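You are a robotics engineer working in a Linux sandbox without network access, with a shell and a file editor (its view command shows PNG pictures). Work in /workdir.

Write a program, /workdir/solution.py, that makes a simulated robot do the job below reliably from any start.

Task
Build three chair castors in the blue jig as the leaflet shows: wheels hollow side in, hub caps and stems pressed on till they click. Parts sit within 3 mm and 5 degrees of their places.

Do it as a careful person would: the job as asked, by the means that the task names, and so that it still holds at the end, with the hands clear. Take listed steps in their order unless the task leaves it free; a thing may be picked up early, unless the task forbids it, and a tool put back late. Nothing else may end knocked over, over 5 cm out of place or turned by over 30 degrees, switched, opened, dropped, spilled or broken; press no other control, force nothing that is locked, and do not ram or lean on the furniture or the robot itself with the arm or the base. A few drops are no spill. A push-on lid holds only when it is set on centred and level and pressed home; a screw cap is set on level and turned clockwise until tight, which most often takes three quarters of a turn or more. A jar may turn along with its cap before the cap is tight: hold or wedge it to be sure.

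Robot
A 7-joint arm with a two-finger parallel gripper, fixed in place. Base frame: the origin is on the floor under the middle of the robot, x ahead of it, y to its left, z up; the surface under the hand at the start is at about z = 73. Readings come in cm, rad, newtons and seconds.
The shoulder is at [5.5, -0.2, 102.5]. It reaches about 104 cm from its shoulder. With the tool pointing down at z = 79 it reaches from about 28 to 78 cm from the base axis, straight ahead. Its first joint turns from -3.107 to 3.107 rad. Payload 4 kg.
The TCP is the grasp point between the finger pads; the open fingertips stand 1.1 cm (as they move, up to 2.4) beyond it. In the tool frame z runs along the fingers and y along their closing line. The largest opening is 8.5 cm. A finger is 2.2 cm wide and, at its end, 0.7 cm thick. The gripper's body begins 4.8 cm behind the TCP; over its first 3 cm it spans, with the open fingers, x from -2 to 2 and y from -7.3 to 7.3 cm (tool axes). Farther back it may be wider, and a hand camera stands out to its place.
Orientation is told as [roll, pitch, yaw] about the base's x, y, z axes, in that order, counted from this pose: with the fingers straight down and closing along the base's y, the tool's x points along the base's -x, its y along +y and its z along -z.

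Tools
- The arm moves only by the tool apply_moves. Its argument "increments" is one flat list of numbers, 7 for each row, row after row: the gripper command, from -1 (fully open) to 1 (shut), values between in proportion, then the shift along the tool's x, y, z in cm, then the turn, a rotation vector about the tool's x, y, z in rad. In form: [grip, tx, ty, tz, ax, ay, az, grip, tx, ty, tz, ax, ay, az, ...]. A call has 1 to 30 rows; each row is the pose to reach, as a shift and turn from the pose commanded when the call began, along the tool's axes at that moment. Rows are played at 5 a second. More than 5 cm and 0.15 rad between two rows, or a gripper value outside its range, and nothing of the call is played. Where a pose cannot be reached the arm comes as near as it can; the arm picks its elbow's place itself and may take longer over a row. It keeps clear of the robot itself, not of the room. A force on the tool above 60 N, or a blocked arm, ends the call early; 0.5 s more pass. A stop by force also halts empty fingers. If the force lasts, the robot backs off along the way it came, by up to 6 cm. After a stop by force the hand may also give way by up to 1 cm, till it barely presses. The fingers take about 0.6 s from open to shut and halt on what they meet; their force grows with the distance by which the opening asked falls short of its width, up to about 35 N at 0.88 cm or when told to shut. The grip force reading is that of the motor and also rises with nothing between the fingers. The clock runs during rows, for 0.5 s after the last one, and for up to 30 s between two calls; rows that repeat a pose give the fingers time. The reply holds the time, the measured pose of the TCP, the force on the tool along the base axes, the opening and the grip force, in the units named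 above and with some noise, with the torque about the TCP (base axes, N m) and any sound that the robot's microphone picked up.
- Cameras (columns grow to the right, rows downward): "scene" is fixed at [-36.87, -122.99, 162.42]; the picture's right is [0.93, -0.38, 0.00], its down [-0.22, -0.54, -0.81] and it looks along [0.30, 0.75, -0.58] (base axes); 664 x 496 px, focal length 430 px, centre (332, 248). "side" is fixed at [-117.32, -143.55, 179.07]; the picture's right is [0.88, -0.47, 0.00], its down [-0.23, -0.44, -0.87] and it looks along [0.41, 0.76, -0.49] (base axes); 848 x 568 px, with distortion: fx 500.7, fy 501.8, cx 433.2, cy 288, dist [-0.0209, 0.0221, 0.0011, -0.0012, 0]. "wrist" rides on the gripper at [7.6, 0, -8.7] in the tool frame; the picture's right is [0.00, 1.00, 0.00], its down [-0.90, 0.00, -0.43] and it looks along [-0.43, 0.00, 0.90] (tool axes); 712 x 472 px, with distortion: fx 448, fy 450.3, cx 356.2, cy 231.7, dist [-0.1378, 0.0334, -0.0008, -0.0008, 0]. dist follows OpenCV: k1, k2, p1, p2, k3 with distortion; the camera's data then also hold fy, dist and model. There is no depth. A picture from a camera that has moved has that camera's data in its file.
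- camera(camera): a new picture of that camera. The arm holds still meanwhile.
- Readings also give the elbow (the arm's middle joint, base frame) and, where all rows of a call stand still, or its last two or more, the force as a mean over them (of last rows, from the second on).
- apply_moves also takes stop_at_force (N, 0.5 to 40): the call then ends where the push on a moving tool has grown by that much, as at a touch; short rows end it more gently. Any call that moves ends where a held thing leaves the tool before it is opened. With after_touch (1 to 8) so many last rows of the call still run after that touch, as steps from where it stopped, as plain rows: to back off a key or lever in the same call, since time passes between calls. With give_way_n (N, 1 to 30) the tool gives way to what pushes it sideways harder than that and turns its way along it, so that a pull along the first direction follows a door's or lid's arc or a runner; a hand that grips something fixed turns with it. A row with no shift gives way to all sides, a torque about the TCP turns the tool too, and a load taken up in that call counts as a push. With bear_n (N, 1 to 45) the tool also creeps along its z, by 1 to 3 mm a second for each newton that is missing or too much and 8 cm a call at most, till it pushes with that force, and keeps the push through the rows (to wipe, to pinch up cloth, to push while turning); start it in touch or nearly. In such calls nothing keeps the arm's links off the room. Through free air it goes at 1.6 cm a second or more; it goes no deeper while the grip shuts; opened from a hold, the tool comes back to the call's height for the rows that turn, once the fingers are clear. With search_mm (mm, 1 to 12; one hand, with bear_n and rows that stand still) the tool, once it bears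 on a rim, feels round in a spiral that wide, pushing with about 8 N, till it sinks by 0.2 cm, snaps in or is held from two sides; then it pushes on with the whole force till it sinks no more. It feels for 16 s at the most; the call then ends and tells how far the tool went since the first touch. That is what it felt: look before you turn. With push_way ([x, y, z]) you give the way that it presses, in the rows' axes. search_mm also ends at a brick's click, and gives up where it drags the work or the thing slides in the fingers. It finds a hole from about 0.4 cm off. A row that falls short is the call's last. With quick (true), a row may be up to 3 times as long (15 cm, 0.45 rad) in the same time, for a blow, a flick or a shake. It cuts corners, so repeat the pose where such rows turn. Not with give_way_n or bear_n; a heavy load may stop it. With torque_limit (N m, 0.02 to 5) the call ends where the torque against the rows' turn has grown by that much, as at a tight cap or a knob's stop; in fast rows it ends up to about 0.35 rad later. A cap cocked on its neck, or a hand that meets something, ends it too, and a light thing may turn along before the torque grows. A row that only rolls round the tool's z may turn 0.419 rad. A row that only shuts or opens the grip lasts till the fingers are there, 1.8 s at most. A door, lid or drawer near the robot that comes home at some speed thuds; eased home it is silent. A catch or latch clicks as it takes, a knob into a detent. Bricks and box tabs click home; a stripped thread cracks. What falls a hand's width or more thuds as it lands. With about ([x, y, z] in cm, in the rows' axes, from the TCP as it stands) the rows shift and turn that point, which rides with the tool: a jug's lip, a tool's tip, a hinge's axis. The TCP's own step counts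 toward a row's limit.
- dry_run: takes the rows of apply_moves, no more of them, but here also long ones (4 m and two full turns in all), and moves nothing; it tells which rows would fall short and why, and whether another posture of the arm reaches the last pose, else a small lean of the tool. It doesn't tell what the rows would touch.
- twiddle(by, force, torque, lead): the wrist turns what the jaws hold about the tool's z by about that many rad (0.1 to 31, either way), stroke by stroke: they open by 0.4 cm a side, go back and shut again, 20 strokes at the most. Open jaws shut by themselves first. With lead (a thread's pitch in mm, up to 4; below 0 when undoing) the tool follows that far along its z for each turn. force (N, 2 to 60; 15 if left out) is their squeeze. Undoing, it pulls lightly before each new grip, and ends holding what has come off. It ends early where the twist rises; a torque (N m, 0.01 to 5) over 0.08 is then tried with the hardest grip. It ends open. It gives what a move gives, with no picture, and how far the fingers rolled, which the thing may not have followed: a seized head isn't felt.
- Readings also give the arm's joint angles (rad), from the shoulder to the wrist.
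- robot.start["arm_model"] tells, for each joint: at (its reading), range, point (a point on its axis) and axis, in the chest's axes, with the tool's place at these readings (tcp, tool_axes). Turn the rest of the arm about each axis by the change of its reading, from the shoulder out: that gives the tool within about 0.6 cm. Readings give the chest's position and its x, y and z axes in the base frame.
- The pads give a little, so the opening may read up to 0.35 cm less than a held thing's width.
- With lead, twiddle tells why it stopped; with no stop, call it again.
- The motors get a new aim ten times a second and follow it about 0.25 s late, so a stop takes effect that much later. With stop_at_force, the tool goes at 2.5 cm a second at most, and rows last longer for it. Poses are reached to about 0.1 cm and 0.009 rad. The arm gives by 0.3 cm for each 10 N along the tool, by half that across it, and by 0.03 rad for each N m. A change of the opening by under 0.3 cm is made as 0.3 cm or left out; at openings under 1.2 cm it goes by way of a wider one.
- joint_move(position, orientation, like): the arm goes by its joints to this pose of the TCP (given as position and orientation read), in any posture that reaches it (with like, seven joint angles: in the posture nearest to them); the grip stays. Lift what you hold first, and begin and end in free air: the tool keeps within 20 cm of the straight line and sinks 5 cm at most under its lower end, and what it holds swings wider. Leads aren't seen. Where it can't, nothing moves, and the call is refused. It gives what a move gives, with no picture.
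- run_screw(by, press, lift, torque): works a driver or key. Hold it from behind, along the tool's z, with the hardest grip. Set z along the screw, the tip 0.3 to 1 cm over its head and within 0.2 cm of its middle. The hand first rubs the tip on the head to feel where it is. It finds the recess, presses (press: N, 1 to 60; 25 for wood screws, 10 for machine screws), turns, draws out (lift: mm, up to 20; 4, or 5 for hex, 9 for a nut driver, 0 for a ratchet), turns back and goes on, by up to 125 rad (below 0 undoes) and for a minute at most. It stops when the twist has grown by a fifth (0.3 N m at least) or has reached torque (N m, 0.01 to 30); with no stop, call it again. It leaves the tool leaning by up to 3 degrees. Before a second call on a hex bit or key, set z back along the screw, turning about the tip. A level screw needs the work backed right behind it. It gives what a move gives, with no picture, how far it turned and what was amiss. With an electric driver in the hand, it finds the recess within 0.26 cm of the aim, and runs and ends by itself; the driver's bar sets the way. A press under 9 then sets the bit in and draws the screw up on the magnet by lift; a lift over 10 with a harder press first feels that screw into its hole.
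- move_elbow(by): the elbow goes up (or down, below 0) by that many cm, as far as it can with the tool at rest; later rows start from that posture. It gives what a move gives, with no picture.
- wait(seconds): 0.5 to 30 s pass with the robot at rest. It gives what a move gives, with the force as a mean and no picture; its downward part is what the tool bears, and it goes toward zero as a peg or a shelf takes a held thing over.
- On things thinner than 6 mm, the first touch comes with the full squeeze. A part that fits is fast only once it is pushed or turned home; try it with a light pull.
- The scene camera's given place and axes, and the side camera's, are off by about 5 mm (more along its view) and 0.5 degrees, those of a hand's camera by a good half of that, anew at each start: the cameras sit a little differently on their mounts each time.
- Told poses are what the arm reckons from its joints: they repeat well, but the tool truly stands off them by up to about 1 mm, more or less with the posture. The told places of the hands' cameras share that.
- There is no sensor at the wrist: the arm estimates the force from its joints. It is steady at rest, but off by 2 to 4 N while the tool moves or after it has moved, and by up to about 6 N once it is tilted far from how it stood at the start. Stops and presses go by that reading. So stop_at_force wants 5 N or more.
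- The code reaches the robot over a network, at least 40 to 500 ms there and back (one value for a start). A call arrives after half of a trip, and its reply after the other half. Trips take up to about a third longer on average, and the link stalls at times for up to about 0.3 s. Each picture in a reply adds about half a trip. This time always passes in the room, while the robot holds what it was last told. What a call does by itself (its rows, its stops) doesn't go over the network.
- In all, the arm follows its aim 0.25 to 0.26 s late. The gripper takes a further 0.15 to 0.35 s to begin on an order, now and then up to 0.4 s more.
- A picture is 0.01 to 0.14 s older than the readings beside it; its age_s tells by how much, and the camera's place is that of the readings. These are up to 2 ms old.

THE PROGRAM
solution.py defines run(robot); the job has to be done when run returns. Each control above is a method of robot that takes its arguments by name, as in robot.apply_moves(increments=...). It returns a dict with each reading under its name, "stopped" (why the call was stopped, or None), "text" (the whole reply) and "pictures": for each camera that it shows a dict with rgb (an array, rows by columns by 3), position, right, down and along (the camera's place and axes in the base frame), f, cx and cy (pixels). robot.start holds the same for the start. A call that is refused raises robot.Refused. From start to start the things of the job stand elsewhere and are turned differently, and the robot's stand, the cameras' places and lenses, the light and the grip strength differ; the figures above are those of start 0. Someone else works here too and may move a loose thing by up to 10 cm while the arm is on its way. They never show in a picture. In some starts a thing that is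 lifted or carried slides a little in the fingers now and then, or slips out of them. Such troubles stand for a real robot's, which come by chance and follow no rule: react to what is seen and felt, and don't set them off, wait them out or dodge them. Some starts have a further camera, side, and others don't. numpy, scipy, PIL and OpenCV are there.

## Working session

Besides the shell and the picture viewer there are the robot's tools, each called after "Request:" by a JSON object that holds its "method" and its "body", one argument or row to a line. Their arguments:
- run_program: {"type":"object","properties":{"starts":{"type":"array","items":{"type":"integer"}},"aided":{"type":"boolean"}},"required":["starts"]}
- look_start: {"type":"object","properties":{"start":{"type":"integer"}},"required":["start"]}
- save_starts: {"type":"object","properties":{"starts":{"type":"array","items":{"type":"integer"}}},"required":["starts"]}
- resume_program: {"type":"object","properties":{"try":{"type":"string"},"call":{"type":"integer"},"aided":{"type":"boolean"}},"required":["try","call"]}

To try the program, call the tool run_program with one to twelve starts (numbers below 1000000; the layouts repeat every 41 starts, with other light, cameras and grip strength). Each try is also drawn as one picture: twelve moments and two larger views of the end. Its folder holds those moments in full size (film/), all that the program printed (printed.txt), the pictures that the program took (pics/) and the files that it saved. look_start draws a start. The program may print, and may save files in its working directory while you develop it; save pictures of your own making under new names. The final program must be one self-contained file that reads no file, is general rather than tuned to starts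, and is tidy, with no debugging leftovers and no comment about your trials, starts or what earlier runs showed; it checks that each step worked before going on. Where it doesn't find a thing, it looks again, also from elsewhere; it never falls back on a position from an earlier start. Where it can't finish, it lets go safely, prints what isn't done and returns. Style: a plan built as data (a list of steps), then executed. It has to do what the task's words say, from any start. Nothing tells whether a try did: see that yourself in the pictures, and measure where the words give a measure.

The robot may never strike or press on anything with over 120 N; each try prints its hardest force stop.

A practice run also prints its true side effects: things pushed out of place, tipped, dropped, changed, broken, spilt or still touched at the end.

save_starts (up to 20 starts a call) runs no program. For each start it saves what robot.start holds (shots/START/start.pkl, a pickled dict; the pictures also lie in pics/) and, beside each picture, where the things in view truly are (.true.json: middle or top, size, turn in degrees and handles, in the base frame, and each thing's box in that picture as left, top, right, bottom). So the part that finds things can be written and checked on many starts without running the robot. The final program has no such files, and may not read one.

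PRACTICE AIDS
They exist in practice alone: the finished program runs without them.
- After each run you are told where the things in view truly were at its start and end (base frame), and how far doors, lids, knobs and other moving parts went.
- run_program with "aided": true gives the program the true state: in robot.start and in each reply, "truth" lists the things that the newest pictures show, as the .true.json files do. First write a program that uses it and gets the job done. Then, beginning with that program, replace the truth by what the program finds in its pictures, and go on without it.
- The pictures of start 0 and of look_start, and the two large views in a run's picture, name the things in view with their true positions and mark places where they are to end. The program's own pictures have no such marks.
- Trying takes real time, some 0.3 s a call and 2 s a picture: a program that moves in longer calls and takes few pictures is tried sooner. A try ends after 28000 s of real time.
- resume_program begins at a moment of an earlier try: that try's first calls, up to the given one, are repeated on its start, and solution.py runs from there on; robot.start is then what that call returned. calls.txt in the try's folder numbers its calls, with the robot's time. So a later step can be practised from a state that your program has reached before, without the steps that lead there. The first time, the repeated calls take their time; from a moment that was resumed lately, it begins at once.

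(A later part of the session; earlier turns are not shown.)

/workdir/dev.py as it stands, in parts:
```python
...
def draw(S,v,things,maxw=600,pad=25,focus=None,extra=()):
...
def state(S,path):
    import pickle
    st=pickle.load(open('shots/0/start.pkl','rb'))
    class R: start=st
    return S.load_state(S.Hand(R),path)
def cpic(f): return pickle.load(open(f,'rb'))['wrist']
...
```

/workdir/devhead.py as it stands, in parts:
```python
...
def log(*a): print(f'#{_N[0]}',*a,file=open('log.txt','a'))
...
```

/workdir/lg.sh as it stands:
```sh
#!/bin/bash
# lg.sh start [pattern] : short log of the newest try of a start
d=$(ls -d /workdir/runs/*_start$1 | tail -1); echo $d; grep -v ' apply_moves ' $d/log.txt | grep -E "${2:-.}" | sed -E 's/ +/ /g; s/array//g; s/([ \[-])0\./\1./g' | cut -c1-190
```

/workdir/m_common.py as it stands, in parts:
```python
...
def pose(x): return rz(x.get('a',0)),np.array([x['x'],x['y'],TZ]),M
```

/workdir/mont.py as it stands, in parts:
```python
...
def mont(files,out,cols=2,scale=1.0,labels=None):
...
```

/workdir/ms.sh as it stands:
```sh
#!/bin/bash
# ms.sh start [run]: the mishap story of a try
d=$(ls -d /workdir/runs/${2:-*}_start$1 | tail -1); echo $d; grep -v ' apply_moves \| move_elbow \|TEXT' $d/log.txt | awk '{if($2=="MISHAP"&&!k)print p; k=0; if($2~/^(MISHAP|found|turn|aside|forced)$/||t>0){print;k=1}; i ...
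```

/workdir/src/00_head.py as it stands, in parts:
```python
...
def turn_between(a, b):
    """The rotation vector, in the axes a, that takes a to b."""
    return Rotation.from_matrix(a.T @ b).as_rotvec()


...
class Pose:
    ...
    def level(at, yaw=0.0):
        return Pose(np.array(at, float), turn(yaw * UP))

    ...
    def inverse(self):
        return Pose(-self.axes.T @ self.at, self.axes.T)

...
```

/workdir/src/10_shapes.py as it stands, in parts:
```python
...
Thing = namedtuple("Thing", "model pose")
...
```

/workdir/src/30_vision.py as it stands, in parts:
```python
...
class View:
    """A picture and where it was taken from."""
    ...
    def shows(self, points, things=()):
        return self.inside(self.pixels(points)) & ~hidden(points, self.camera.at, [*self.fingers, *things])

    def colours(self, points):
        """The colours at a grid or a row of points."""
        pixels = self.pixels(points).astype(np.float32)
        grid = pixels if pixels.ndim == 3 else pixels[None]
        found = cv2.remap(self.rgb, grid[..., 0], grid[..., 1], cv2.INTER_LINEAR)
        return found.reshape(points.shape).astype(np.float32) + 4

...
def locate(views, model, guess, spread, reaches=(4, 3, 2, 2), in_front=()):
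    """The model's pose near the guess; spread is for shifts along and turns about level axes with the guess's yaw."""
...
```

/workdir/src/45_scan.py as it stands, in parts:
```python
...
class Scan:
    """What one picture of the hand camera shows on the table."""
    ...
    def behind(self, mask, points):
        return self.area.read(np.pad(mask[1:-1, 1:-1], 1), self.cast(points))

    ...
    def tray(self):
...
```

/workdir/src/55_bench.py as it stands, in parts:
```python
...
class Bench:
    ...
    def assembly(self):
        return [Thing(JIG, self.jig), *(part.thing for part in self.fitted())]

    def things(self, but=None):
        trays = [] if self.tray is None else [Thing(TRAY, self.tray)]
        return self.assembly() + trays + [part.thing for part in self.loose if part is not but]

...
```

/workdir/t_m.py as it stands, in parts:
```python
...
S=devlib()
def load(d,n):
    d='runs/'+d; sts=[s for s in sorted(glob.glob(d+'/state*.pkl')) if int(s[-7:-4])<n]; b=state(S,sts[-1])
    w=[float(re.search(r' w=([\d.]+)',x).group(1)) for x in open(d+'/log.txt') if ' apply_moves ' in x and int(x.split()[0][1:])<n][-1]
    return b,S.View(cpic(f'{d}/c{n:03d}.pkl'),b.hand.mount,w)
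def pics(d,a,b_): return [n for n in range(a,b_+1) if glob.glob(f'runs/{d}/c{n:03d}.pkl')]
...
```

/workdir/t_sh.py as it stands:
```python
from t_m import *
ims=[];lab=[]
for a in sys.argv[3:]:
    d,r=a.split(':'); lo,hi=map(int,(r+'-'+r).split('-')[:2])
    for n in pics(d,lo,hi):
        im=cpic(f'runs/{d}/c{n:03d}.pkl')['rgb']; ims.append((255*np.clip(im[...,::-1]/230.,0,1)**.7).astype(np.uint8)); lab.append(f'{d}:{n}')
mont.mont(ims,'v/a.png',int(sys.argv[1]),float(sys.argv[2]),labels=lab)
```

Request:
{"method": "run_program", "body": {
  "starts": [1,3,6,9,10,17]
}}

```text
start 1: the program ran to its end; ended at 541 s after 293 calls; force stops 0; side effects: none; picture: runs/023_start1/film.png
truly, at the start (base frame, cm): 
truly, at the end (base frame, cm): axle pin middle [40.0, -42.8, 76.7], turned -67.0 degrees; castor wheel middle [34.0, -48.8, 75.1], turned -146.0 degrees; castor wheel middle [40.0, -42.8, 78.0], turned -127.0 degrees; castor body middle [32.8, -48.0, 76.6], turned -135.0 degrees; axle pin middle [34.0, -48.8, 76.7], turned -149.0 degrees; castor wheel middle [28.0, -54.8, 75.1], turned -122.0 degrees; castor wheel middle [34.0, -48.8, 78.0], turned -140.0 degrees; castor body middle [38.8, -42.0, 76.6], turned -135.0 degrees; axle pin middle [28.0, -54.8, 76.7], turned -117.0 degrees; castor wheel middle [40.0, -42.8, 75.1], turned -45.0 degrees; castor wheel middle [28.0, -54.8, 78.0], turned -135.0 degrees; castor body middle [26.7, -54.0, 76.6], turned -135.0 degrees; hub cap middle [28.0, -54.8, 79.5], turned 178.0 degrees; castor stem middle [28.7, -46.2, 76.6], turned -135.0 degrees; hub cap middle [40.0, -42.8, 79.5], turned -48.0 degrees; castor stem middle [22.6, -52.1, 76.6], turned -135.0 degrees
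All three castors are built.
cpu 38

start 3: the program ran to its end; ended at 545 s after 305 calls; force stops 0; side effects: none; picture: runs/023_start3/film.png
truly, at the start (base frame, cm): 
truly, at the end (base frame, cm): axle pin middle [43.5, -34.0, 76.7], turned -55.0 degrees; castor wheel middle [43.5, -17.0, 75.1], turned 136.0 degrees; castor wheel middle [43.6, -17.0, 78.0], turned -88.0 degrees; castor body middle [42.1, -25.8, 76.6], turned -90.0 degrees; axle pin middle [43.5, -17.0, 76.7], turned -133.0 degrees; castor wheel middle [43.6, -33.9, 75.1], turned -58.0 degrees; castor wheel middle [43.5, -25.5, 78.0], turned -71.0 degrees; castor body middle [42.1, -17.3, 76.6], turned -90.0 degrees; axle pin middle [43.5, -25.5, 76.7], turned 145.0 degrees; castor wheel middle [43.5, -25.5, 75.1], turned -39.0 degrees; castor wheel middle [43.5, -34.0, 78.0], turned -78.0 degrees; castor body middle [42.1, -34.3, 76.6], turned -90.0 degrees; hub cap middle [43.5, -25.5, 79.5], turned -7.0 degrees; castor stem middle [37.9, -18.9, 76.6], turned -90.0 degrees; hub cap middle [43.5, -34.0, 79.5], turned -89.0 degrees; castor stem middle [37.9, -35.9, 76.6], turned -90.0 degrees
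All three castors are built.
cpu 43

start 6: the program ran to its end; ended at 606 s after 311 calls; force stops 0; side effects: none; picture: runs/023_start6/film.png
truly, at the start (base frame, cm): 
truly, at the end (base frame, cm): axle pin middle [58.5, -12.0, 76.7], turned -143.0 degrees; castor wheel middle [58.6, -29.0, 75.1], turned -159.0 degrees; castor wheel middle [58.5, -11.9, 78.0], turned -90.0 degrees; castor body middle [57.1, -29.3, 76.6], turned -90.0 degrees; axle pin middle [58.5, -29.0, 76.7], turned 32.0 degrees; castor wheel middle [58.6, -20.4, 75.1], turned 21.0 degrees; castor wheel middle [58.6, -20.4, 78.0], turned -73.0 degrees; castor body middle [57.1, -12.3, 76.6], turned -90.0 degrees; axle pin middle [58.6, -20.5, 76.7], turned -12.0 degrees; castor wheel middle [58.6, -12.0, 75.1], turned -31.0 degrees; castor wheel middle [58.6, -29.0, 78.0], turned -90.0 degrees; castor body middle [57.1, -20.8, 76.6], turned -90.0 degrees; hub cap middle [58.5, -12.0, 79.5], turned 3.0 degrees; castor stem middle [52.9, -13.9, 76.6], turned -90.0 degrees; hub cap middle [58.6, -20.5, 79.5], turned -164.0 degrees; castor stem middle [52.9, -30.9, 76.6], turned -90.0 degrees
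At the body of castor 3: the body is no longer between the fingers.
All three castors are built.
cpu 43

start 9: the program ran to its end; ended at 1443 s after 531 calls; force stops 0; side effects: none; picture: runs/023_start9/film.png
truly, at the start (base frame, cm): 
truly, at the end (base frame, cm): axle pin middle [20.9, -47.8, 76.7], turned 10.0 degrees; castor wheel middle [27.0, -41.7, 75.1], turned 30.0 degrees; castor wheel middle [33.0, -35.7, 78.0], turned -99.0 degrees; castor body middle [19.6, -47.0, 76.6], turned -135.0 degrees; axle pin middle [26.9, -41.7, 76.7], turned -146.0 degrees; castor wheel middle [20.9, -47.8, 75.1], turned 167.0 degrees; castor wheel middle [20.9, -47.7, 78.0], turned -127.0 degrees; castor body middle [31.7, -34.9, 76.6], turned -135.0 degrees; axle pin middle [32.9, -35.7, 76.7], turned -35.0 degrees; castor wheel middle [32.9, -35.7, 75.1], turned -59.0 degrees; castor wheel middle [26.9, -41.7, 78.0], turned -145.0 degrees; castor body middle [25.7, -41.0, 76.6], turned -135.0 degrees; hub cap middle [32.9, -35.7, 79.5], turned 78.0 degrees; castor stem middle [21.6, -39.1, 76.6], turned -135.0 degrees; hub cap middle [20.9, -47.8, 79.5], turned 68.0 degrees; castor stem middle [27.6, -33.1, 76.6], turned -135.0 degrees
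At the lower wheel of castor 1: the fingers met something on the way down.
At the stem of castor 1: the stem is not where it was seen.
At the stem of castor 1: the fingers did not close on the stem.
At the stem of castor 2: the stem is not where it was seen.
At the stem of castor 2: the fingers did not close on the stem.
At the stem of castor 2: the stem does not go on.
All three castors are built.
cpu 632

start 10: the program ran to its end; ended at 686 s after 364 calls; force stops 0; side effects: none; picture: runs/023_start10/film.png
truly, at the start (base frame, cm): 
truly, at the end (base frame, cm): axle pin middle [53.5, -17.0, 76.7], turned 21.0 degrees; castor wheel middle [53.6, -34.0, 75.1], turned 96.0 degrees; castor wheel middle [53.6, -17.0, 78.0], turned -81.0 degrees; castor body middle [52.1, -34.3, 76.6], turned -90.0 degrees; axle pin middle [53.5, -34.0, 76.7], turned -46.0 degrees; castor wheel middle [53.6, -25.5, 75.1], turned 150.0 degrees; castor wheel middle [53.5, -25.5, 78.0], turned -78.0 degrees; castor body middle [52.1, -25.8, 76.6], turned -90.0 degrees; axle pin middle [53.5, -25.5, 76.7], turned -170.0 degrees; castor wheel middle [53.5, -17.0, 75.1], turned -134.0 degrees; castor wheel middle [53.5, -34.0, 78.0], turned -64.0 degrees; castor body middle [52.1, -17.3, 76.6], turned -90.0 degrees; hub cap middle [53.5, -17.0, 79.5], turned 18.0 degrees; castor stem middle [47.9, -27.5, 76.6], turned -90.0 degrees; hub cap middle [53.5, -25.5, 79.5], turned -36.0 degrees; castor stem middle [47.9, -18.9, 76.6], turned -90.0 degrees
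At the upper wheel of castor 2: the upper wheel slipped out.
At the hub cap of castor 2: the hub cap slipped out.
All three castors are built.
cpu 50

start 17: the program ran to its end; ended at 790 s after 362 calls; force stops 0; side effects: none; picture: runs/023_start17/film.png
truly, at the start (base frame, cm): 
truly, at the end (base frame, cm): axle pin middle [48.5, -25.5, 76.7], turned -47.0 degrees; castor wheel middle [48.6, -25.5, 75.1], turned 134.0 degrees; castor wheel middle [48.5, -25.5, 78.0], turned -26.0 degrees; castor body middle [47.1, -34.3, 76.6], turned -91.0 degrees; axle pin middle [48.6, -34.0, 76.7], turned -79.0 degrees; castor wheel middle [48.6, -34.0, 75.1], turned 21.0 degrees; castor wheel middle [48.6, -16.9, 78.0], turned -41.0 degrees; castor body middle [47.1, -25.8, 76.6], turned -90.0 degrees; axle pin middle [48.5, -17.0, 76.7], turned -126.0 degrees; castor wheel middle [48.6, -17.0, 75.1], turned -25.0 degrees; castor wheel middle [48.5, -34.0, 78.0], turned -78.0 degrees; castor body middle [47.1, -17.3, 76.6], turned -90.0 degrees; hub cap middle [48.5, -17.0, 79.5], turned -82.0 degrees; castor stem middle [42.9, -18.9, 76.6], turned -90.0 degrees; hub cap middle [48.5, -25.5, 79.5], turned 12.0 degrees; castor stem middle [42.9, -35.9, 76.6], turned -91.0 degrees
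At the axle of castor 3: the axle slipped out.
At the lower wheel of castor 2: the lower wheel slipped out.
All three castors are built.
cpu 49
```

```bash
cd /workdir; ./ms.sh 9; ./ms.sh 10; ./ms.sh 17; ./ms.sh 6
```

```text
/workdir/runs/023_start9
#67 cheapest the lower wheel .04
#68 MISHAP the fingers met something on the way down
#84 found lower wheel (([-3.709, 18.801, -.271]), 1, (.02), .7)
#279 above stem of castor 1 1.1 0 []
#279 MISHAP the stem is not where it was seen
#295 found stem (([-10.899, -3.397, 4.211]), 40, (3.64), .39)
#302 found stem (([-13.854, -4.631, .991]), 70, (.03), .37)
#309 found stem (([-5.461, -1.728, 2.225]), 3, (2.61), .42)
#316 found stem (([-11.796, -4.679, .815]), 12, (1.11), .56)
#322 shut .0 [ .17 -.106 .045]
#323 MISHAP the fingers did not close on the stem
#339 found stem (([-11.285, -4.591, .521]), 2, (.91), .5)
#346 found stem (([-9.403, -4.399, 1.073]), 24, (.92), .48)
#354 found stem (([ -4.854, -12.881, .616]), 51, (-.16), .33)
#362 found stem (([-11.816, -4.475, .508]), 1, (.9), .68)
#379 above stem of castor 2 1.1 0 []
#379 MISHAP the stem is not where it was seen
#394 found stem (([-11.295, 4.44 , .6 ]), 5, (.97), .56)
#400 shut .0 [ .165 .123 -. ]
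#401 MISHAP the fingers did not close on the stem
#418 found stem (([-13.377, 4.672, .396]), 43, (-.23), .36)
#425 found stem (([-2.91 , 9.703, 3.606]), 30, (3.28), .41)
#432 found stem (([-3.265, 8.89 , 2.088]), 55, (1.26), .41)
#439 found stem (([-11.335, 4.361, .498]), 1, (.89), .55)
#475 enter 13 True [-.199 .133 .059] [-.4 4.2 -1.2]
#476 MISHAP the stem does not go on
#478 aside [-10.315 17.94 1.855] 0 0
#499 found stem (([-12.073, 17.302, -.393]), 6, (.02), .71)
/workdir/runs/023_start10
#198 cheapest the seat .1
#199 MISHAP the upper wheel slipped out
#215 found upper wheel (([-5.572, 23.386, -.374]), 1, (-.09), .77)
#266 cheapest the seat .93
#267 MISHAP the hub cap slipped out
#282 found hub cap (([ -1.034, -22.062, -.751]), 1, (-.07), .84)
/workdir/runs/023_start17
#65 cheapest the seat .01
#66 MISHAP the axle slipped out
#81 found axle (([ -3.816, -30.642, -.94 ]), 0, (.0), .83)
#110 cheapest the seat .4
#111 MISHAP the lower wheel slipped out
#130 found lower wheel (([-12.53 , -9.687, -.325]), 1, (-.05), .73)
/workdir/runs/023_start6
#142 down [-.032 .003 . ] .04 1.0 [-.081 .039 -.037]
#142 MISHAP the body is no longer between the fingers
#157 found body (([14.171, 9.96 , -.138]), 0, (.01), .81)
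```

View /workdir/runs/023_start9/film.png

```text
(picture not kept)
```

```bash
cd /workdir; cat t_m.py; ./lg.sh 9 | awk '{n=substr($1,2)+0; if((n>=270&&n<=300)||(n>=362&&n<=385)||(n>=60&&n<=70))print}'; python t_sh.py 2 1 023_start9:279 023_start9:379 023_start9:66-68 023_start9:365-378
```

```text
from dev import *
import sys,re
S=devlib()
def load(d,n):
    d='runs/'+d; sts=[s for s in sorted(glob.glob(d+'/state*.pkl')) if int(s[-7:-4])<n]; b=state(S,sts[-1])
    w=[float(re.search(r' w=([\d.]+)',x).group(1)) for x in open(d+'/log.txt') if ' apply_moves ' in x and int(x.split()[0][1:])<n][-1]
    return b,S.View(cpic(f'{d}/c{n:03d}.pkl'),b.hand.mount,w)
def pics(d,a,b_): return [n for n in range(a,b_+1) if glob.glob(f'runs/{d}/c{n:03d}.pkl')]
def masks(sc,size=430):
    im=(255*np.clip(sc.view.colours(sc.area.points)[...,::-1]/230,0,1)**.7).astype(np.uint8).copy(); im[~sc.shown]//=3
    m=np.zeros_like(im); m[sc.is_bare]=90; m[sc.is_other]=(0,0,200); m[sc.is_grey]=(255,255,255); m[sc.is_green]=(0,255,0); m[sc.is_wood]=(0,90,150)
    return [cv2.resize(x[::-1],(size,size),interpolation=cv2.INTER_AREA) for x in (im,m)]
if __name__=='__main__':
    ims=[];lab=[]
    for a in sys.argv[1:]:
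        d,n=a.split(':'); n=pics(d,int(n),int(n)+9)[0]; b,v=load(d,n); sc=S.Scan(v,b.table,b.table_colour,b.assembly())
        ims+=masks(sc,360); lab+=[f'{d}:{n}','']
        S.GOOD_SUPPORT=0.2; print(d,n,b.table_colour,[(p.kind.name,round(p.support,2)) for p in sc.parts([p for p in b.loose if S.gap(p.pose.at,v.tool.at)<3])])
    mont.mont(ims,'v/a.png',4,1,labels=lab)
#60 held [. .006 .009] [-. -.003 -. ] .88 | [ .005 -.002 .006] [-.003 -.008 -. ] .93 |
#60 jig [-.028 .013 .007] .86 .51
#61 enter 0 False [ .069 -.089 -.537] [. 1.4 4.8]
#62 lower [ .069 -.079 -.037] [.2 .6 8.2]
#65 after [-.044 .014 -.02 ] [-.001 .001 -. ] .92 .85
#65 cheapest the lower wheel .05
#67 above lower wheel of castor 1 5.5 0 (([-.04, .03, . ]), .73)
#67 cheapest the lower wheel .04
#68 MISHAP the fingers met something on the way down
#70 after [-.009 -.009 .027] [ .002 .002 -. ] .91 .74
#273 press 6 snap [ .011 -.07 -.136] [-2.4 4.5 14.9]
#277 after [.048 .066 .035] [ .007 .003 -. ] .79 1.0
#277 cheapest the stem 4.94
#279 above stem of castor 1 1.1 0 []
#279 MISHAP the stem is not where it was seen
#291 move_elbow t=578.3 {'by': 4.75544545965036} p=[13.3, -34.1, 84.18] o=[-.005, .003, -.958] f=[1.0, 1.3, -1.2] w=8.53 g=0.0 q=[-1.1, .4, .4, 2.1, -.3, .6, -2.5] {'out of reach, approached
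#295 examine stem [-11.233 -4.903 -.2 ] 2
#295 found stem (([-10.899, -3.397, 4.211]), 40, np.float64(3.64), .39)
#296 move_elbow t=619.6 {'by': 5.771351875343299} p=[19.18, -37.17, 84.17] o=[.007, .002, -3.138] f=[-.7, 1.8, -1.1] w=8.53 g=0.0 q=[-1.5, .5, -.4, 2.0, .3, .7, 1.0] {'out of reach, approach
#362 examine stem [-11.406 -4.666 1.8 ] 2
#362 found stem (([-11.816, -4.475, .508]), 1, np.float64(0.9), .68)
#362 cheapest the stem 3.97
#363 move_elbow t=966.6 {'by': 4.567921637763504} p=[12.25, -38.86, 86.15] o=[-.004, -.002, .532] f=[.5, .7, -1.5] w=8.53 g=0.0 q=[-1.1, .5, .4, 2.0, -.3, .8, -.9] {'out of reach, approached
#366 down [ .006 .025 -.018] .66 .91 [-.035 -.014 -.006]
#367 shut 1.07 [ .007 -.077 .028]
#367 cheapest the seat .84
#369 held [-.016 -.01 . ] [. . .] .66 | [-.114 -.014 .278] [. .046 . ] .79 |
#369 jig [ .02 -.034 -.022] .88 .21
#370 enter 0 False [ .644 -.522 -.075] [ .5 2.1 -1.5]
#371 lower [-.099 .021 .075] [ .6 2.3 -.4]
#373 press 3 snap [ .031 -.139 .105] [-1.3 4.8 .8]
#377 after [ .016 .007 -.109] [-. -.006 -.005] .77 .33
#377 cheapest the stem 4.3
#379 above stem of castor 2 1.1 0 []
#379 MISHAP the stem is not where it was seen
```

View /workdir/v/a.png

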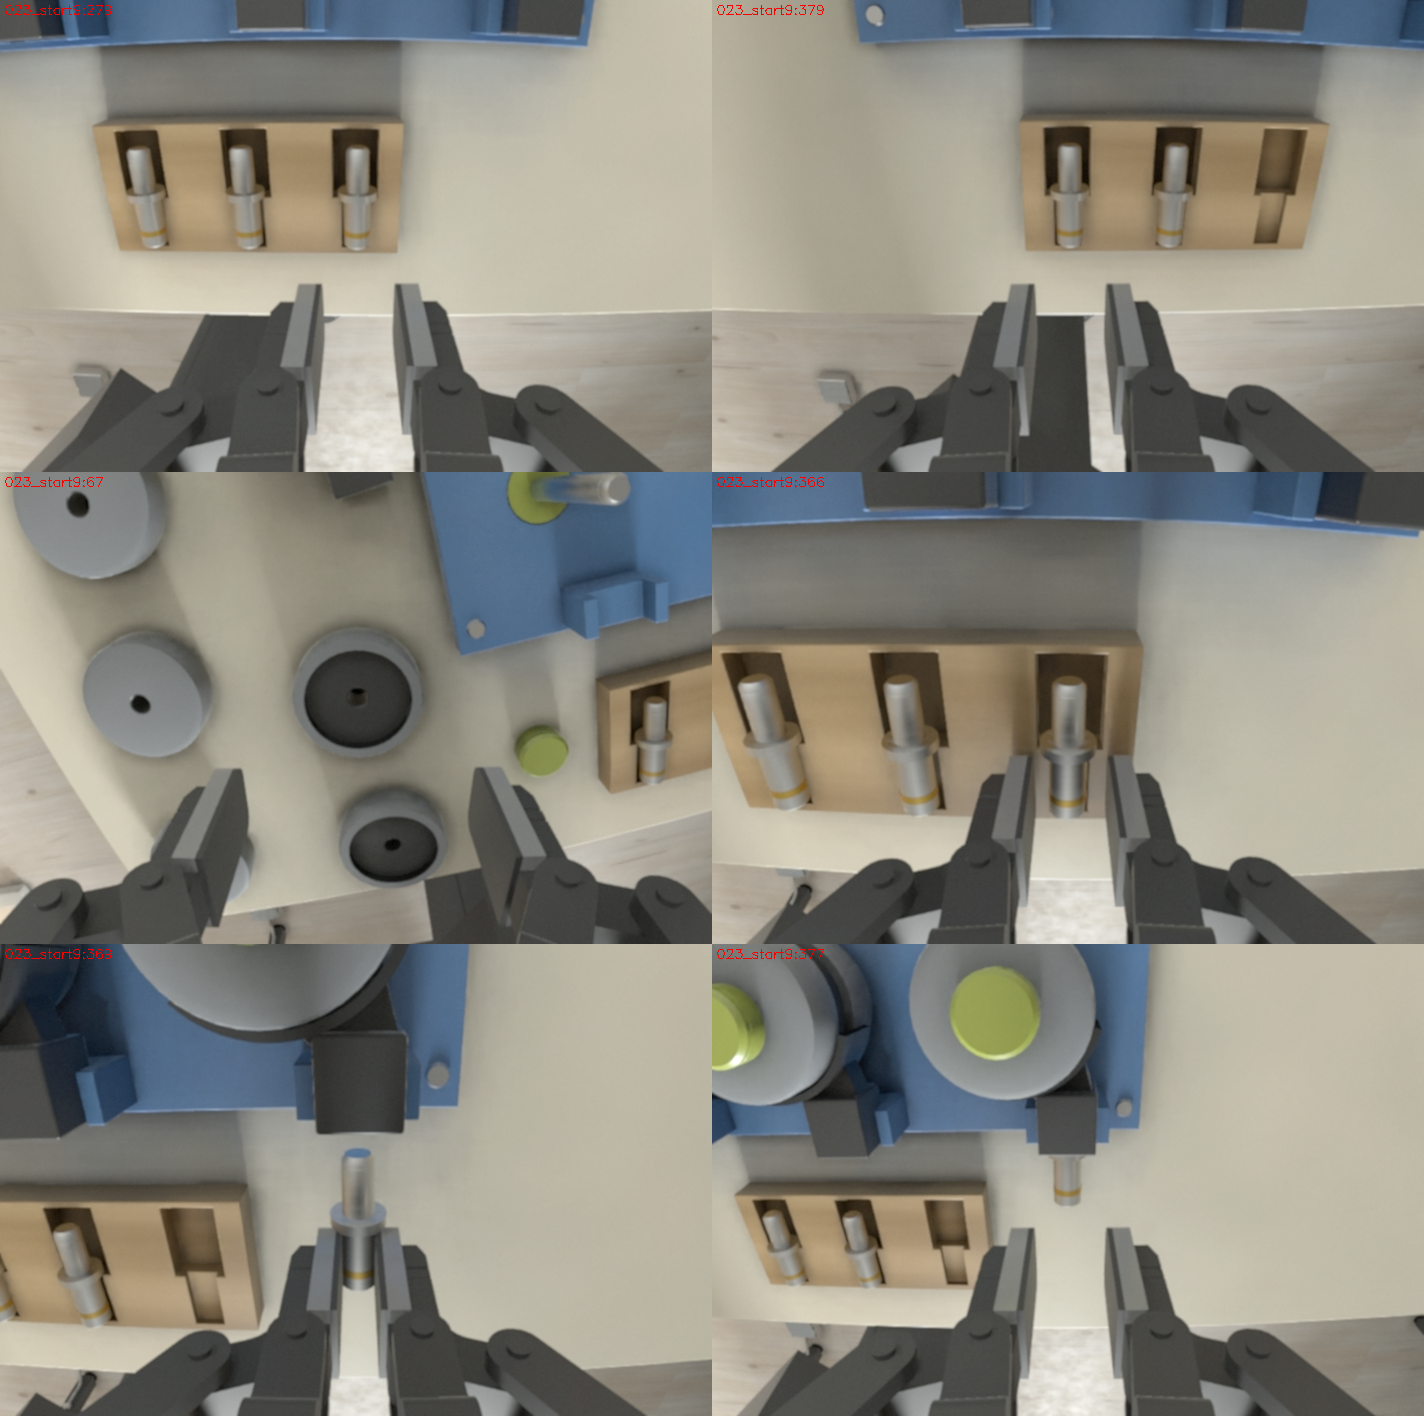

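```bash
cd /workdir; cat dev.py | head -50; cat > t_st.py <<'E'
from t_m import *
ims=[];lab=[]
for a in sys.argv[1:]:
    d,n=a.split(':'); n=int(n); b,v=load(d,n); sc=S.Scan(v,b.table,b.table_colour,b.assembly())
    t=sc.tray(); print(a,'tray',t and b.jig.inverse()(t.at), 'known',b.jig.inverse()(b.tray.at), np.degrees(b.tray.yaw-b.jig.yaw), t and np.degrees(t.yaw-b.jig.yaw),'faint',round(v.faint,2))
    t=t or b.tray; things=[S.Thing(S.TRAY,t)]
    for slot in S.TRAY_SLOTS:
        g=t@S.Pose.level(slot)
        f=S.locate([v],S.STEM,g,(0.1,0.05,0,0,0,0.02),in_front=[S.Thing(S.TRAY,t)])
        f2=S.locate([v],S.STEM,g,(0.1,0.05,0.1,0,0.05,0.02),in_front=[S.Thing(S.TRAY,t)])
        print('  ',g.inverse()(f.pose.at),round(f.support,2),round(f.shown,2),'|',g.inverse()(f2.pose.at),S.turn_between(g.axes,f2.pose.axes),round(f2.support,2))
        things.append(S.Thing(S.STEM,f.pose))
    ims.append(draw(S,v,things,maxw=700,pad=15)); lab.append(a)
mont.mont(ims,'v/a.png',2,1,labels=lab)
E
python t_st.py 023_start9:279 023_start9:379; grep -h "above stem" runs/023_*/log.txt | sed -E 's/ +/ /g'; grep -h "cheapest the stem" runs/023_*/log.txt | awk '{printf $5" "}'
```

```text
import glob,pickle,numpy as np,cv2,mont
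def lib(upto='99'):
    g={}; src=''.join(open(f).read() for f in sorted(glob.glob('src/*.py')) if f[4:6]<=upto); 
    import types,sys; m=types.ModuleType('sol'); sys.modules['sol']=m; exec(compile(src,'sol','exec'),m.__dict__); return m
def pic(f): return pickle.load(open(f,'rb'))['pictures']['wrist']
def draw(S,v,things,maxw=600,pad=25,focus=None,extra=()):
    uvs=[]
    for k,(model,pose) in enumerate(things):
        s=S.Sighting(v,model,lambda x:pose,lambda x:v.camera,[*v.fingers,*extra,*[t for j,t in enumerate(things) if j!=k]])
        uvs.append(S.visible_edges(s,None)[1])
    f=np.vstack(uvs if focus is None else [uvs[i] for i in focus]) if uvs else np.zeros((0,2))
    if len(f)==0 or pad>500: lo,hi=np.array([0,0]),np.array([712,472])
    else: lo=np.maximum(f.min(0)-pad,0).astype(int); hi=np.minimum(f.max(0)+pad,[712,472]).astype(int)
    sc=min(maxw/(hi[0]-lo[0]),maxw*0.8/(hi[1]-lo[1]))
    im=(255*np.clip(v.rgb[lo[1]:hi[1],lo[0]:hi[0],::-1]/230.,0,1)**0.65).astype(np.uint8)
    im=cv2.resize(im,None,fx=sc,fy=sc,interpolation=cv2.INTER_CUBIC)
    for k,uv in enumerate(uvs):
        for q in np.round((uv-lo+.5)*sc-.5).astype(int):
            if 0<=q[0]<im.shape[1] and 0<=q[1]<im.shape[0]: im[q[1]:q[1]+2,q[0]:q[0]+1]=[(0,0,255),(0,255,255),(255,0,255),(255,255,0)][k%4]
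    return im
np.set_printoptions(precision=3,suppress=True,linewidth=170)
def devlib():
    S=lib(); exec(open('devhead.py').read(),S.__dict__); return S
class FakeHand: pass
def state(S,path):
    import pickle
    st=pickle.load(open('shots/0/start.pkl','rb'))
    class R: start=st
    return S.load_state(S.Hand(R),path)
def cpic(f): return pickle.load(open(f,'rb'))['wrist']
def topdown(S,b,views,half=44,cell=0.16):
    g=np.arange(-half,half,cell); X,Y=np.meshgrid(g[::-1],g[::-1][int(8/cell):-int(20/cell)]+5,indexing='xy')
    P=b.jig(np.stack([Y,X,0*X-0.7],-1)); im=np.zeros(P.shape,np.float32); best=np.full(P.shape[:2],9.)
    for v in views:
        d=v.camera.at-P; ang=np.arccos(d[...,2]/np.linalg.norm(d,axis=2)); ok=v.shows(P.reshape(-1,3)).reshape(P.shape[:2])&(ang<best)
        im[ok]=v.colours(P)[ok]; best[ok]=ang[ok]
    im=(255*np.clip(im[...,::-1]/230,0,1)**.7).astype(np.uint8).copy()
    def px(p):
        q=b.jig.inverse()(p); return int((X[0,0]-q[1])/cell),int((Y[0,0]-q[0])/cell)
    return im,P,px
def sheet(d,nums,cols=3,scale=0.75,crop=None,out='v/a.png',gamma=.65):
    ims=[]
    for n in nums:
        im=cpic(f'runs/{d}/c{n:03d}.pkl')['rgb']; im=(255*np.clip(im[...,::-1]/230.,0,1)**gamma).astype(np.uint8)
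        ims.append(im if crop is None else im[crop[1]:crop[3],crop[0]:crop[2]])
    mont.mont(ims,out,cols,scale,labels=list(nums))
023_start9:279 tray [-11.628   0.015  -1.2  ] known [-11.629   0.02   -1.2  ] 0.016565145563667776 0.05104308078646949 faint 1.89
   [-0.    -0.042  0.   ] 0.57 0.89 | [-0.    -0.044  0.008] [ 0.     0.011 -0.024] 0.58
   [0.005 0.083 0.   ] 0.71 0.89 | [0.023 0.073 0.042] [-0.    -0.004 -0.001] 0.68
   [ 0.005 -0.055  0.   ] 0.69 0.87 | [-0.011 -0.027 -0.05 ] [-0.    -0.008  0.002] 0.72
023_start9:379 tray [-11.603  -0.003  -1.2  ] known [-11.628   0.015  -1.2  ] 0.05104308078646949 -0.006442132199808032 faint 1.92
   [-0.055  0.086  0.   ] 0.41 0.87 | [ 0.005  0.068 -0.144] [-0.    -0.02  -0.003] 0.53
   [0.003 0.029 0.   ] 0.64 0.89 | [-0.009  0.023 -0.021] [-0.     0.012  0.013] 0.64
   [ 0.003 -0.045  0.   ] 0.56 0.89 | [ 0.003 -0.048  0.005] [ 0.     0.003 -0.028] 0.57
#251 above stem of castor 1 1.1 0 (array([-0.07 , 0.021, 0. ]), 0.68)
#265 above stem of castor 2 1.1 0 (array([ 0.037, -0.039, 0. ]), 0.73)
#279 above stem of castor 3 1.1 0 (array([-0.009, -0.031, 0. ]), 0.75)
#320 above stem of castor 1 1.1 0 (array([0.063, 0.016, 0. ]), 0.8)
#335 above stem of castor 2 1.1 0 (array([ 0.074, -0.04 , 0. ]), 0.76)
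#350 above stem of castor 3 1.1 0 (array([-0.036, -0.048, 0. ]), 0.84)
#318 above stem of castor 1 1.1 0 (array([-0.02 , 0.074, 0. ]), 0.74)
#333 above stem of castor 2 1.1 0 (array([-0.054, 0.091, 0. ]), 0.69)
#348 above stem of castor 3 1.1 0 (array([-0.061, 0.088, 0. ]), 0.74)
#260 above stem of castor 1 1.1 0 (array([0.016, 0.03 , 0. ]), 0.71)
#276 above stem of castor 2 1.1 0 (array([0.015, 0.087, 0. ]), 0.75)
#291 above stem of castor 3 1.1 0 (array([0.044, 0.04 , 0. ]), 0.7)
#267 above stem of castor 1 1.1 0 (array([ 0.007, -0.01 , 0. ]), 0.71)
#282 above stem of castor 2 1.1 0 (array([ 0.007, -0.01 , 0. ]), 0.71)
#297 above stem of castor 3 1.1 0 (array([-0.013, 0.043, 0. ]), 0.7)
#279 above stem of castor 1 1.1 0 []
#379 above stem of castor 2 1.1 0 []
#517 above stem of castor 3 1.1 0 (array([-0.012, -0.045, 0. ]), 0.68)
4.76 4.82 4.79 4.79 5.03 5.03 4.88 4.97 4.97 4.96 4.96 4.93 4.88 4.88 4.88 4.82 5.17 4.96 4.84 4.84 5.11 5.1 5.25 5.25 4.96 4.96 5.08 5.07 5.19 4.92 4.94 0.52 3.97 4.3 1.42 4.21 0.32 4.29 4.29 
```

View /workdir/v/a.png

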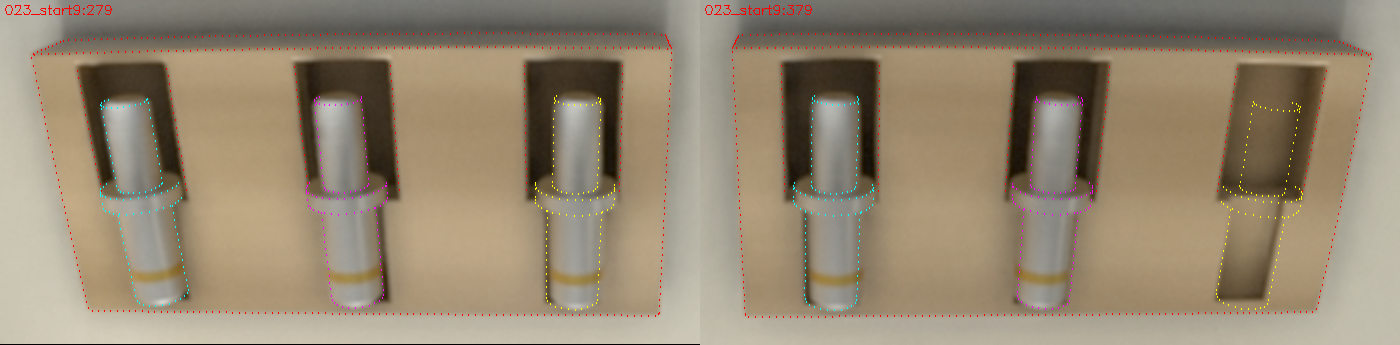

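```bash
cd /workdir; ./lg.sh 9 | awk '{n=substr($1,2)+0; if((n>=439&&n<=452)||(n>=499))print}' | grep -v move_elbow; cat > t_st2.py <<'E'
from t_m import *
import os
rows=[]
for d in sorted(glob.glob('runs/0[12]*_start*')):
    if not os.path.exists(d+'/log.txt') or not glob.glob(d+'/state*.pkl'): continue
    r=d[5:]
    if int(r[:3])<15: continue
    ns=[int(l.split()[0][1:]) for l in open(d+'/log.txt') if ' above stem' in l]
    first=int(sorted(glob.glob(d+'/state*.pkl'))[0][-7:-4])
    for n in ns+pics(r,1,min(first,30)):
        try:
            if n>first: b,v=load(r,n)
            else:
                b=state(S,sorted(glob.glob(d+'/state*.pkl'))[0]); v=S.View(cpic(f'{d}/c{n:03d}.pkl'),b.hand.mount,8.5)
        except Exception as e: continue
        if b.tray is None: continue
        sc=S.Scan(v,b.table,b.table_colour,b.assembly()); t=b.tray
        for k,slot in enumerate(S.TRAY_SLOTS):
            g=t@S.Pose.level(slot)
            f=S.locate([v],S.STEM,g,(0.1,0.05,0,0,0,0.02),in_front=[S.Thing(S.TRAY,t)])
            if f.shown<.5: continue
            P=g([(x,0,0) for x in np.arange(-1.5,1.5,.1)])
            c=np.log(v.colours(P)/b.table_colour); blue=c[:,2]-c[:,0]
            W=t([(x,slot[1]+s,1.4) for x in np.arange(-2,2,.2) for s in (-1.4,1.4)]); W=W[v.shows(W)]
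            w=np.log(v.colours(W)/b.table_colour); wb=np.median(w[:,2]-w[:,0])
            rows.append((r,n,n>first,k,f.support,1-sc.behind(sc.is_wood,P).mean(),np.median(blue),wb,v.shows(P,b.assembly()).mean()))
pickle.dump(rows,open('st.pkl','wb')); print(len(rows))
E
python t_st2.py; python - <<'E'
import pickle,numpy as np
rows=pickle.load(open('/workdir/st.pkl','rb'))
import matplotlib; matplotlib.use('Agg')
E
```

```text
#439 examine stem [-11.693 4.455 1.8 ] 3
#439 found stem (([-11.335, 4.361, .498]), 1, np.float64(0.89), .55)
#439 cheapest the stem 4.21
#443 down [.002 .028 .008] .52 .93 [-.039 .011 -.011]
#444 shut .88 [ .015 -.046 -.013]
#444 cheapest the seat 1.14
#447 held [.046 .008 .013] [-. . .] .40 | [-1.258 .017 -.201] [ . -.409 -. ] .28 |
#447 jig [ .031 -.041 -.029] .88 .27
#448 enter 0 True [-.206 .253 .09 ] [-1. 3.3 -.7]
#450 held [ .028 -.001 .008] [. .001 . ] .52 | [-1.27 .016 -.243] [ .001 -.406 -. ] .25 |
#450 jig [-.008 .003 -.036] .82 .29
#451 enter 1 True [-.176 .196 -.001] [-1.1 2.6 -1.2]
#499 examine stem [-10.615 17.564 -.2 ] 3
#499 found stem (([-12.073, 17.302, -.393]), 6, np.float64(0.02), .71)
#499 cheapest the stem .32
#503 down [-.054 .015 -.025] .66 1.0 [-.062 .025 .017]
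#504 shut 1.07 [.029 .02 .08 ]
#504 cheapest the seat 3.56
#506 held [-.036 -.01 -.005] [-. .001 -. ] .69 | [-.07 -.005 .132] [-. .028 -. ] .83 |
#506 jig [-.006 -.013 .006] .76 .27
#507 enter 0 False [ .572 -.604 -.032] [ .9 1.2 -.8]
#508 lower [-.06 .129 -.042] [ . 1.2 -1.1]
#511 press 4 snap [ .09 -.121 .068] [-4.7 5.1 1.4]
#515 after [ .015 .016 -.016] [-. -.006 -.003] .66 .32
#515 cheapest the stem 4.29
#517 above stem of castor 3 1.1 0 (([-.012, -.045, . ]), .68)
#517 cheapest the stem 4.29
#519 down [.024 .036 . ] .75 .89 [ .035 -.047 -.027]
#520 shut 1.07 [-.062 -.075 -.027]
#520 cheapest the seat 1.07
#522 held [.074 .004 .023] [-. -.002 . ] .72 | [.036 .003 .153] [ . .02 -. ] .81 |
#522 jig [-.028 -.01 -.02 ] .67 .22
#523 enter 0 False [ .512 -.477 -.034] [ .9 2. -1. ]
#524 lower [-.091 .046 -.024] [ .8 2.3 -1.4]
#526 press 3 snap [ .069 -.134 .016] [-2.8 4.7 1.5]
#530 after [ .019 .058 -.006] [-. -.003 -. ] .73 .36
517Traceback (most recent call last):
  File "<stdin>", line 3, in <module>
ModuleNotFoundError: No module named 'matplotlib'
```

```bash
cd /workdir; python - <<'E'
import pickle,numpy as np
rows=pickle.load(open('/workdir/st.pkl','rb'))
A=np.array([r[2:] for r in rows],float)
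for close in (0,1):
    m=A[:,0]==close
    print('close',close,m.sum())
    H,xe,ye=np.histogram2d(A[m,2],A[m,3],bins=[np.arange(0,1.01,.1),np.arange(0,1.11,.1)]); print(H.astype(int))
    H,xe,ye=np.histogram2d(A[m,2],A[m,4]/A[m,5],bins=[np.arange(0,1.01,.1),np.arange(-.4,1.61,.1)]); print(H.astype(int))
print(np.percentile(A[:,5],[0,5,50,95,100]))
E
grep -h -A0 " held " runs/023*/log.txt >/dev/null; for d in runs/023* runs/017* runs/02[012]*; do awk '/above stem/{s=1} s&&/ held /{print; s=0}' $d/log.txt; done | sed -E 's/ +/ /g; s/([ \[-])0\./\1./g' | cut -c1-110
```

```text
close 0 406
[[  0   0   0   0   0   0   0   0   0   0   0]
 [  0   0   0   0   0   0   0   0   0   0   0]
 [  0   0   0   0   0   0   0   0   0   0   0]
 [  0   0   0   0   0   0   0   0   0   0   0]
 [  0   0   0   0   0   0   0   0   0   0   1]
 [  0   0   0   0   0   0   0   0   0   0  18]
 [  0   0   0   0   0   0   0   0   0   0  79]
 [  0   0   0   0   0   0   0   0   0   3 158]
 [  0   0   0   0   0   0   0   0   0   0 134]
 [  0   0   0   0   0   0   0   0   0   0  13]]
[[ 0  0  0  0  0  0  0  0  0  0  0  0  0  0  0  0  0  0  0  0]
 [ 0  0  0  0  0  0  0  0  0  0  0  0  0  0  0  0  0  0  0  0]
 [ 0  0  0  0  0  0  0  0  0  0  0  0  0  0  0  0  0  0  0  0]
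 [ 0  0  0  0  0  0  0  0  0  0  0  0  0  0  0  0  0  0  0  0]
 [ 1  0  0  0  0  0  0  0  0  0  0  0  0  0  0  0  0  0  0  0]
 [ 9  2  0  0  0  0  0  0  0  0  0  0  0  0  0  0  0  0  0  0]
 [23 17  4  1  0  0  0  0  0  0  0  0  0  0  0  0  0  0  0  0]
 [45 18 11  2  0  0  0  0  0  0  0  0  0  0  0  0  0  0  0  0]
 [47 10  0  0  0  0  0  0  0  0  0  0  0  0  0  0  0  0  0  0]
 [ 7  0  0  0  0  0  0  0  0  0  0  0  0  0  0  0  0  0  0  0]]
close 1 111
[[ 0  0  0  0  0  0  0  0  0  0  0]
 [ 0  0  0  0  0  0  0  0  0  0  0]
 [ 0  0  0  0  0  0  0  0  0  0  0]
 [ 5  0  0  0  0  0  0  0  0  0  0]
 [21  0  0  0  0  0  0  0  0  0  1]
 [ 5  0  0  0  0  0  0  0  0  0  5]
 [ 0  0  0  0  0  0  0  0  0  0 24]
 [ 0  0  0  0  0  0  0  0  0  0 42]
 [ 0  0  0  0  0  0  0  0  0  0  8]
 [ 0  0  0  0  0  0  0  0  0  0  0]]
[[ 0  0  0  0  0  0  0  0  0  0  0  0  0  0  0  0  0  0  0  0]
 [ 0  0  0  0  0  0  0  0  0  0  0  0  0  0  0  0  0  0  0  0]
 [ 0  0  0  0  0  0  0  0  0  0  0  0  0  0  0  0  0  0  0  0]
 [ 0  0  0  0  0  0  0  0  0  0  0  0  0  2  2  1  0  0  0  0]
 [ 0  0  0  0  0  0  0  0  0  0  0  0  0  7 11  0  3  0  0  0]
 [ 1  4  0  0  0  0  0  0  0  0  0  0  0  1  2  1  1  0  0  0]
 [12  6  0  0  0  0  0  0  0  0  0  0  0  0  0  0  0  0  0  0]
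 [20  6  0  0  0  0  0  0  0  0  0  0  0  0  0  0  0  0  0  0]
 [ 1  2  0  0  0  0  0  0  0  0  0  0  0  0  0  0  0  0  0  0]
 [ 0  0  0  0  0  0  0  0  0  0  0  0  0  0  0  0  0  0  0  0]]
[-0.46661589 -0.43596063 -0.34358934 -0.14937237 -0.09803069]
#256 held [.004 .001 .016] [-. -.002 . ] .77 | [-.054 -. .135] [ . .005 -. ] .86 |
#270 held [ .035 -.004 .013] [ . -. -.] .77 | [-.005 -.008 .113] [ . .011 -. ] .88 |
#284 held [-.023 .004 -.001] [-. .001 . ] .76 | [-.049 .003 .105] [-. .023 . ] .85 |
#325 held [-.037 .005 -. ] [-. -.001 . ] .77 | [-.068 .005 .086] [-. .012 . ] .88 |
#340 held [ .049 -.006 .012] [ . -.001 -. ] .85 | [ .03 -.004 .069] [. .009 . ] .86 |
#355 held [.007 .003 .012] [-. -. .] .77 | [-.034 .004 .13 ] [ . .019 -. ] .85 |
#323 held [-.007 -.001 .005] [ . -. .] .76 | [-.063 -.005 .18 ] [. .029 . ] .83 |
#338 held [ .007 -.007 .004] [. .001 . ] .65 | [ . -.008 .066] [ . .029 -. ] .72 |
#353 held [-.008 .003 -.001] [-. . -.] .67 | [-.037 .004 .137] [-. .036 . ] .75 |
#265 held [-.01 -.012 .003] [. . .] .78 | [-.039 -.014 .114] [. .024 . ] .87 |
#281 held [ .042 -.019 .014] [ . -. .] .86 | [ .02 -.019 .062] [ . .002 -. ] .86 |
#296 held [-.006 .001 .003] [-. -. -.] .75 | [-.039 . .096] [-. .014 . ] .83 |
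#272 held [.055 .003 .027] [-. -.001 . ] .85 | [-.013 .004 .129] [-. -.013 . ] .87 |
#287 held [ .029 -.007 .012] [ . -. -.] .81 | [-.004 -.008 .106] [ . .013 -. ] .90 |
#302 held [ .004 -.001 .01 ] [ . -.001 . ] .83 | [-.035 . .095] [ . .003 -. ] .92 |
#369 held [-.016 -.01 . ] [. . .] .66 | [-.114 -.014 .278] [. .046 . ] .79 |
#447 held [.046 .008 .013] [-. . .] .40 | [-1.258 .017 -.201] [ . -.409 -. ] .28 |
#522 held [.074 .004 .023] [-. -.002 . ] .72 | [.036 .003 .153] [ . .02 -. ] .81 |
#377 held [ .034 -.01 .018] [ . -.001 . ] .72 | [-.022 -.012 .124] [ . .001 -. ] .80 |
#392 held [-.028 -.001 -.005] [ . .001 -. ] .65 | [-.034 -.002 .08 ] [ . .031 -. ] .77 |
#388 held [ .02 -.012 .017] [ . -.001 -. ] .69 | [-.05 -.017 .184] [ . .016 -. ] .79 |
#403 held [ .09 -.002 .013] [ . -.001 . ] .64 | [ .044 -.004 .065] [ . -.035 -. ] .80 |
#247 held [-.016 .002 .006] [-. -.001 -. ] .71 | [-.048 .002 .106] [-. .016 . ] .80 |
#262 held [.072 .001 .025] [-. -. -.] .76 | [.015 .005 .104] [-. -.017 . ] .80 |
#277 held [.005 .004 .01 ] [-. -.001 . ] .71 | [-.036 .005 .112] [-. .012 . ] .78 |
#359 held [ .014 -.008 .013] [ . -.001 -. ] .72 | [-.029 -.009 .138] [ . .013 -. ] .81 |
#374 held [.054 .003 .011] [-. -.001 -. ] .72 | [-.036 -.003 .194] [ . .011 -. ] .82 |
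#277 held [ .011 -.013 .01 ] [ . -.001 -. ] .70 | [-.025 -.016 .132] [ . .022 -. ] .79 |
#292 held [ .023 -.012 .01 ] [ . -. .] .73 | [-.039 -.009 .156] [. .013 . ] .82 |
#307 held [-.008 -.007 .001] [ . . -.] .68 | [-.023 -.008 .107] [. .03 . ] .76 |
#756 held [ .04 -.01 .012] [ . -. .] .81 | [ .013 -.011 .096] [ . .015 -. ] .87 |
#488 held [-.025 .003 .001] [-. . .] .66 | [-.105 .001 .186] [ . .022 -. ] .79 |
#503 held [ .013 -.004 .014] [ . -.001 . ] .74 | [-.047 -.006 .13 ] [ . .004 -. ] .78 |
#434 held [ .052 -.012 .022] [ . -.002 . ] .65 | [-.06 -.017 .222] [ . .002 -. ] .77 |
#458 held [ .021 -.01 -.002] [. .001 . ] .77 | [ .038 -.009 .047] [ . .03 -. ] .82 |
```

```bash
cd /workdir; grep -h " shut " runs/0{15,16,17,18,19,20,21,22,23}*/log.txt | awk '{print $3}' | sort -n | uniq -c | awk '{printf "%s:%s ",$2,$1}'; echo; python - <<'E'
import json,glob
for t in json.load(open(glob.glob('/workdir/shots/0/pics/*wrist*.true.json')[0])) if 0 else []: pass
f=glob.glob('/workdir/shots/*/pics/*.true.json')
for x in f[:40]:
    j=json.load(open(x)); j=j if isinstance(j,list) else j.get('things',j)
    s=[t for t in j if 'stem' in str(t)[:60]]
    if s: print(s[0]); break
E
python - <<'E'
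import sys; sys.path.insert(0,'/workdir')
from t_m import *
ims=[]
for d,n,box in [('023_start9',369,(300,180,420,360)),('023_start1',256,(300,180,420,360)),('023_start3',272,(300,180,420,360)),('023_start10',325,(300,180,420,360)),('023_start9',366,(300,190,420,370)),('023_start9',503,(300,190,420,370))]:
    im=cpic(f'runs/{d}/c{n:03d}.pkl')['rgb'][box[1]:box[3],box[0]:box[2],::-1]
    ims.append(cv2.resize(im,None,fx=3.5,fy=3.5,interpolation=cv2.INTER_CUBIC))
mont.mont(ims,'v/a.png',3,1)
E
```

```text
0.0:2 0.75:1 0.76:1 0.79:5 0.8:29 0.81:33 0.88:1 1.06:5 1.07:15 1.08:14 1.09:7 1.7:1 1.73:2 1.79:1 2.11:1 2.35:6 2.36:4 2.37:18 2.39:6 2.4:8 2.41:6 4.45:1 4.59:8 4.6:1 4.61:3 4.62:7 4.63:4 4.64:23 4.65:8 5.31:5 5.32:8 5.33:9 5.35:2 5.36:2 5.37:2 5.38:2 5.39:1 5.4:9 5.42:2 5.43:4 5.44:9 5.45:8 5.47:22 5.48:8 5.49:11 Traceback (most recent call last):
  File "<stdin>", line 5, in <module>
  File "/workdir/dev.py", line 30, in cpic
    def cpic(f): return pickle.load(open(f,'rb'))['wrist']
                                    ~~~~^^^^^^^^
FileNotFoundError: [Errno 2] No such file or directory: 'runs/023_start3/c272.pkl'
```

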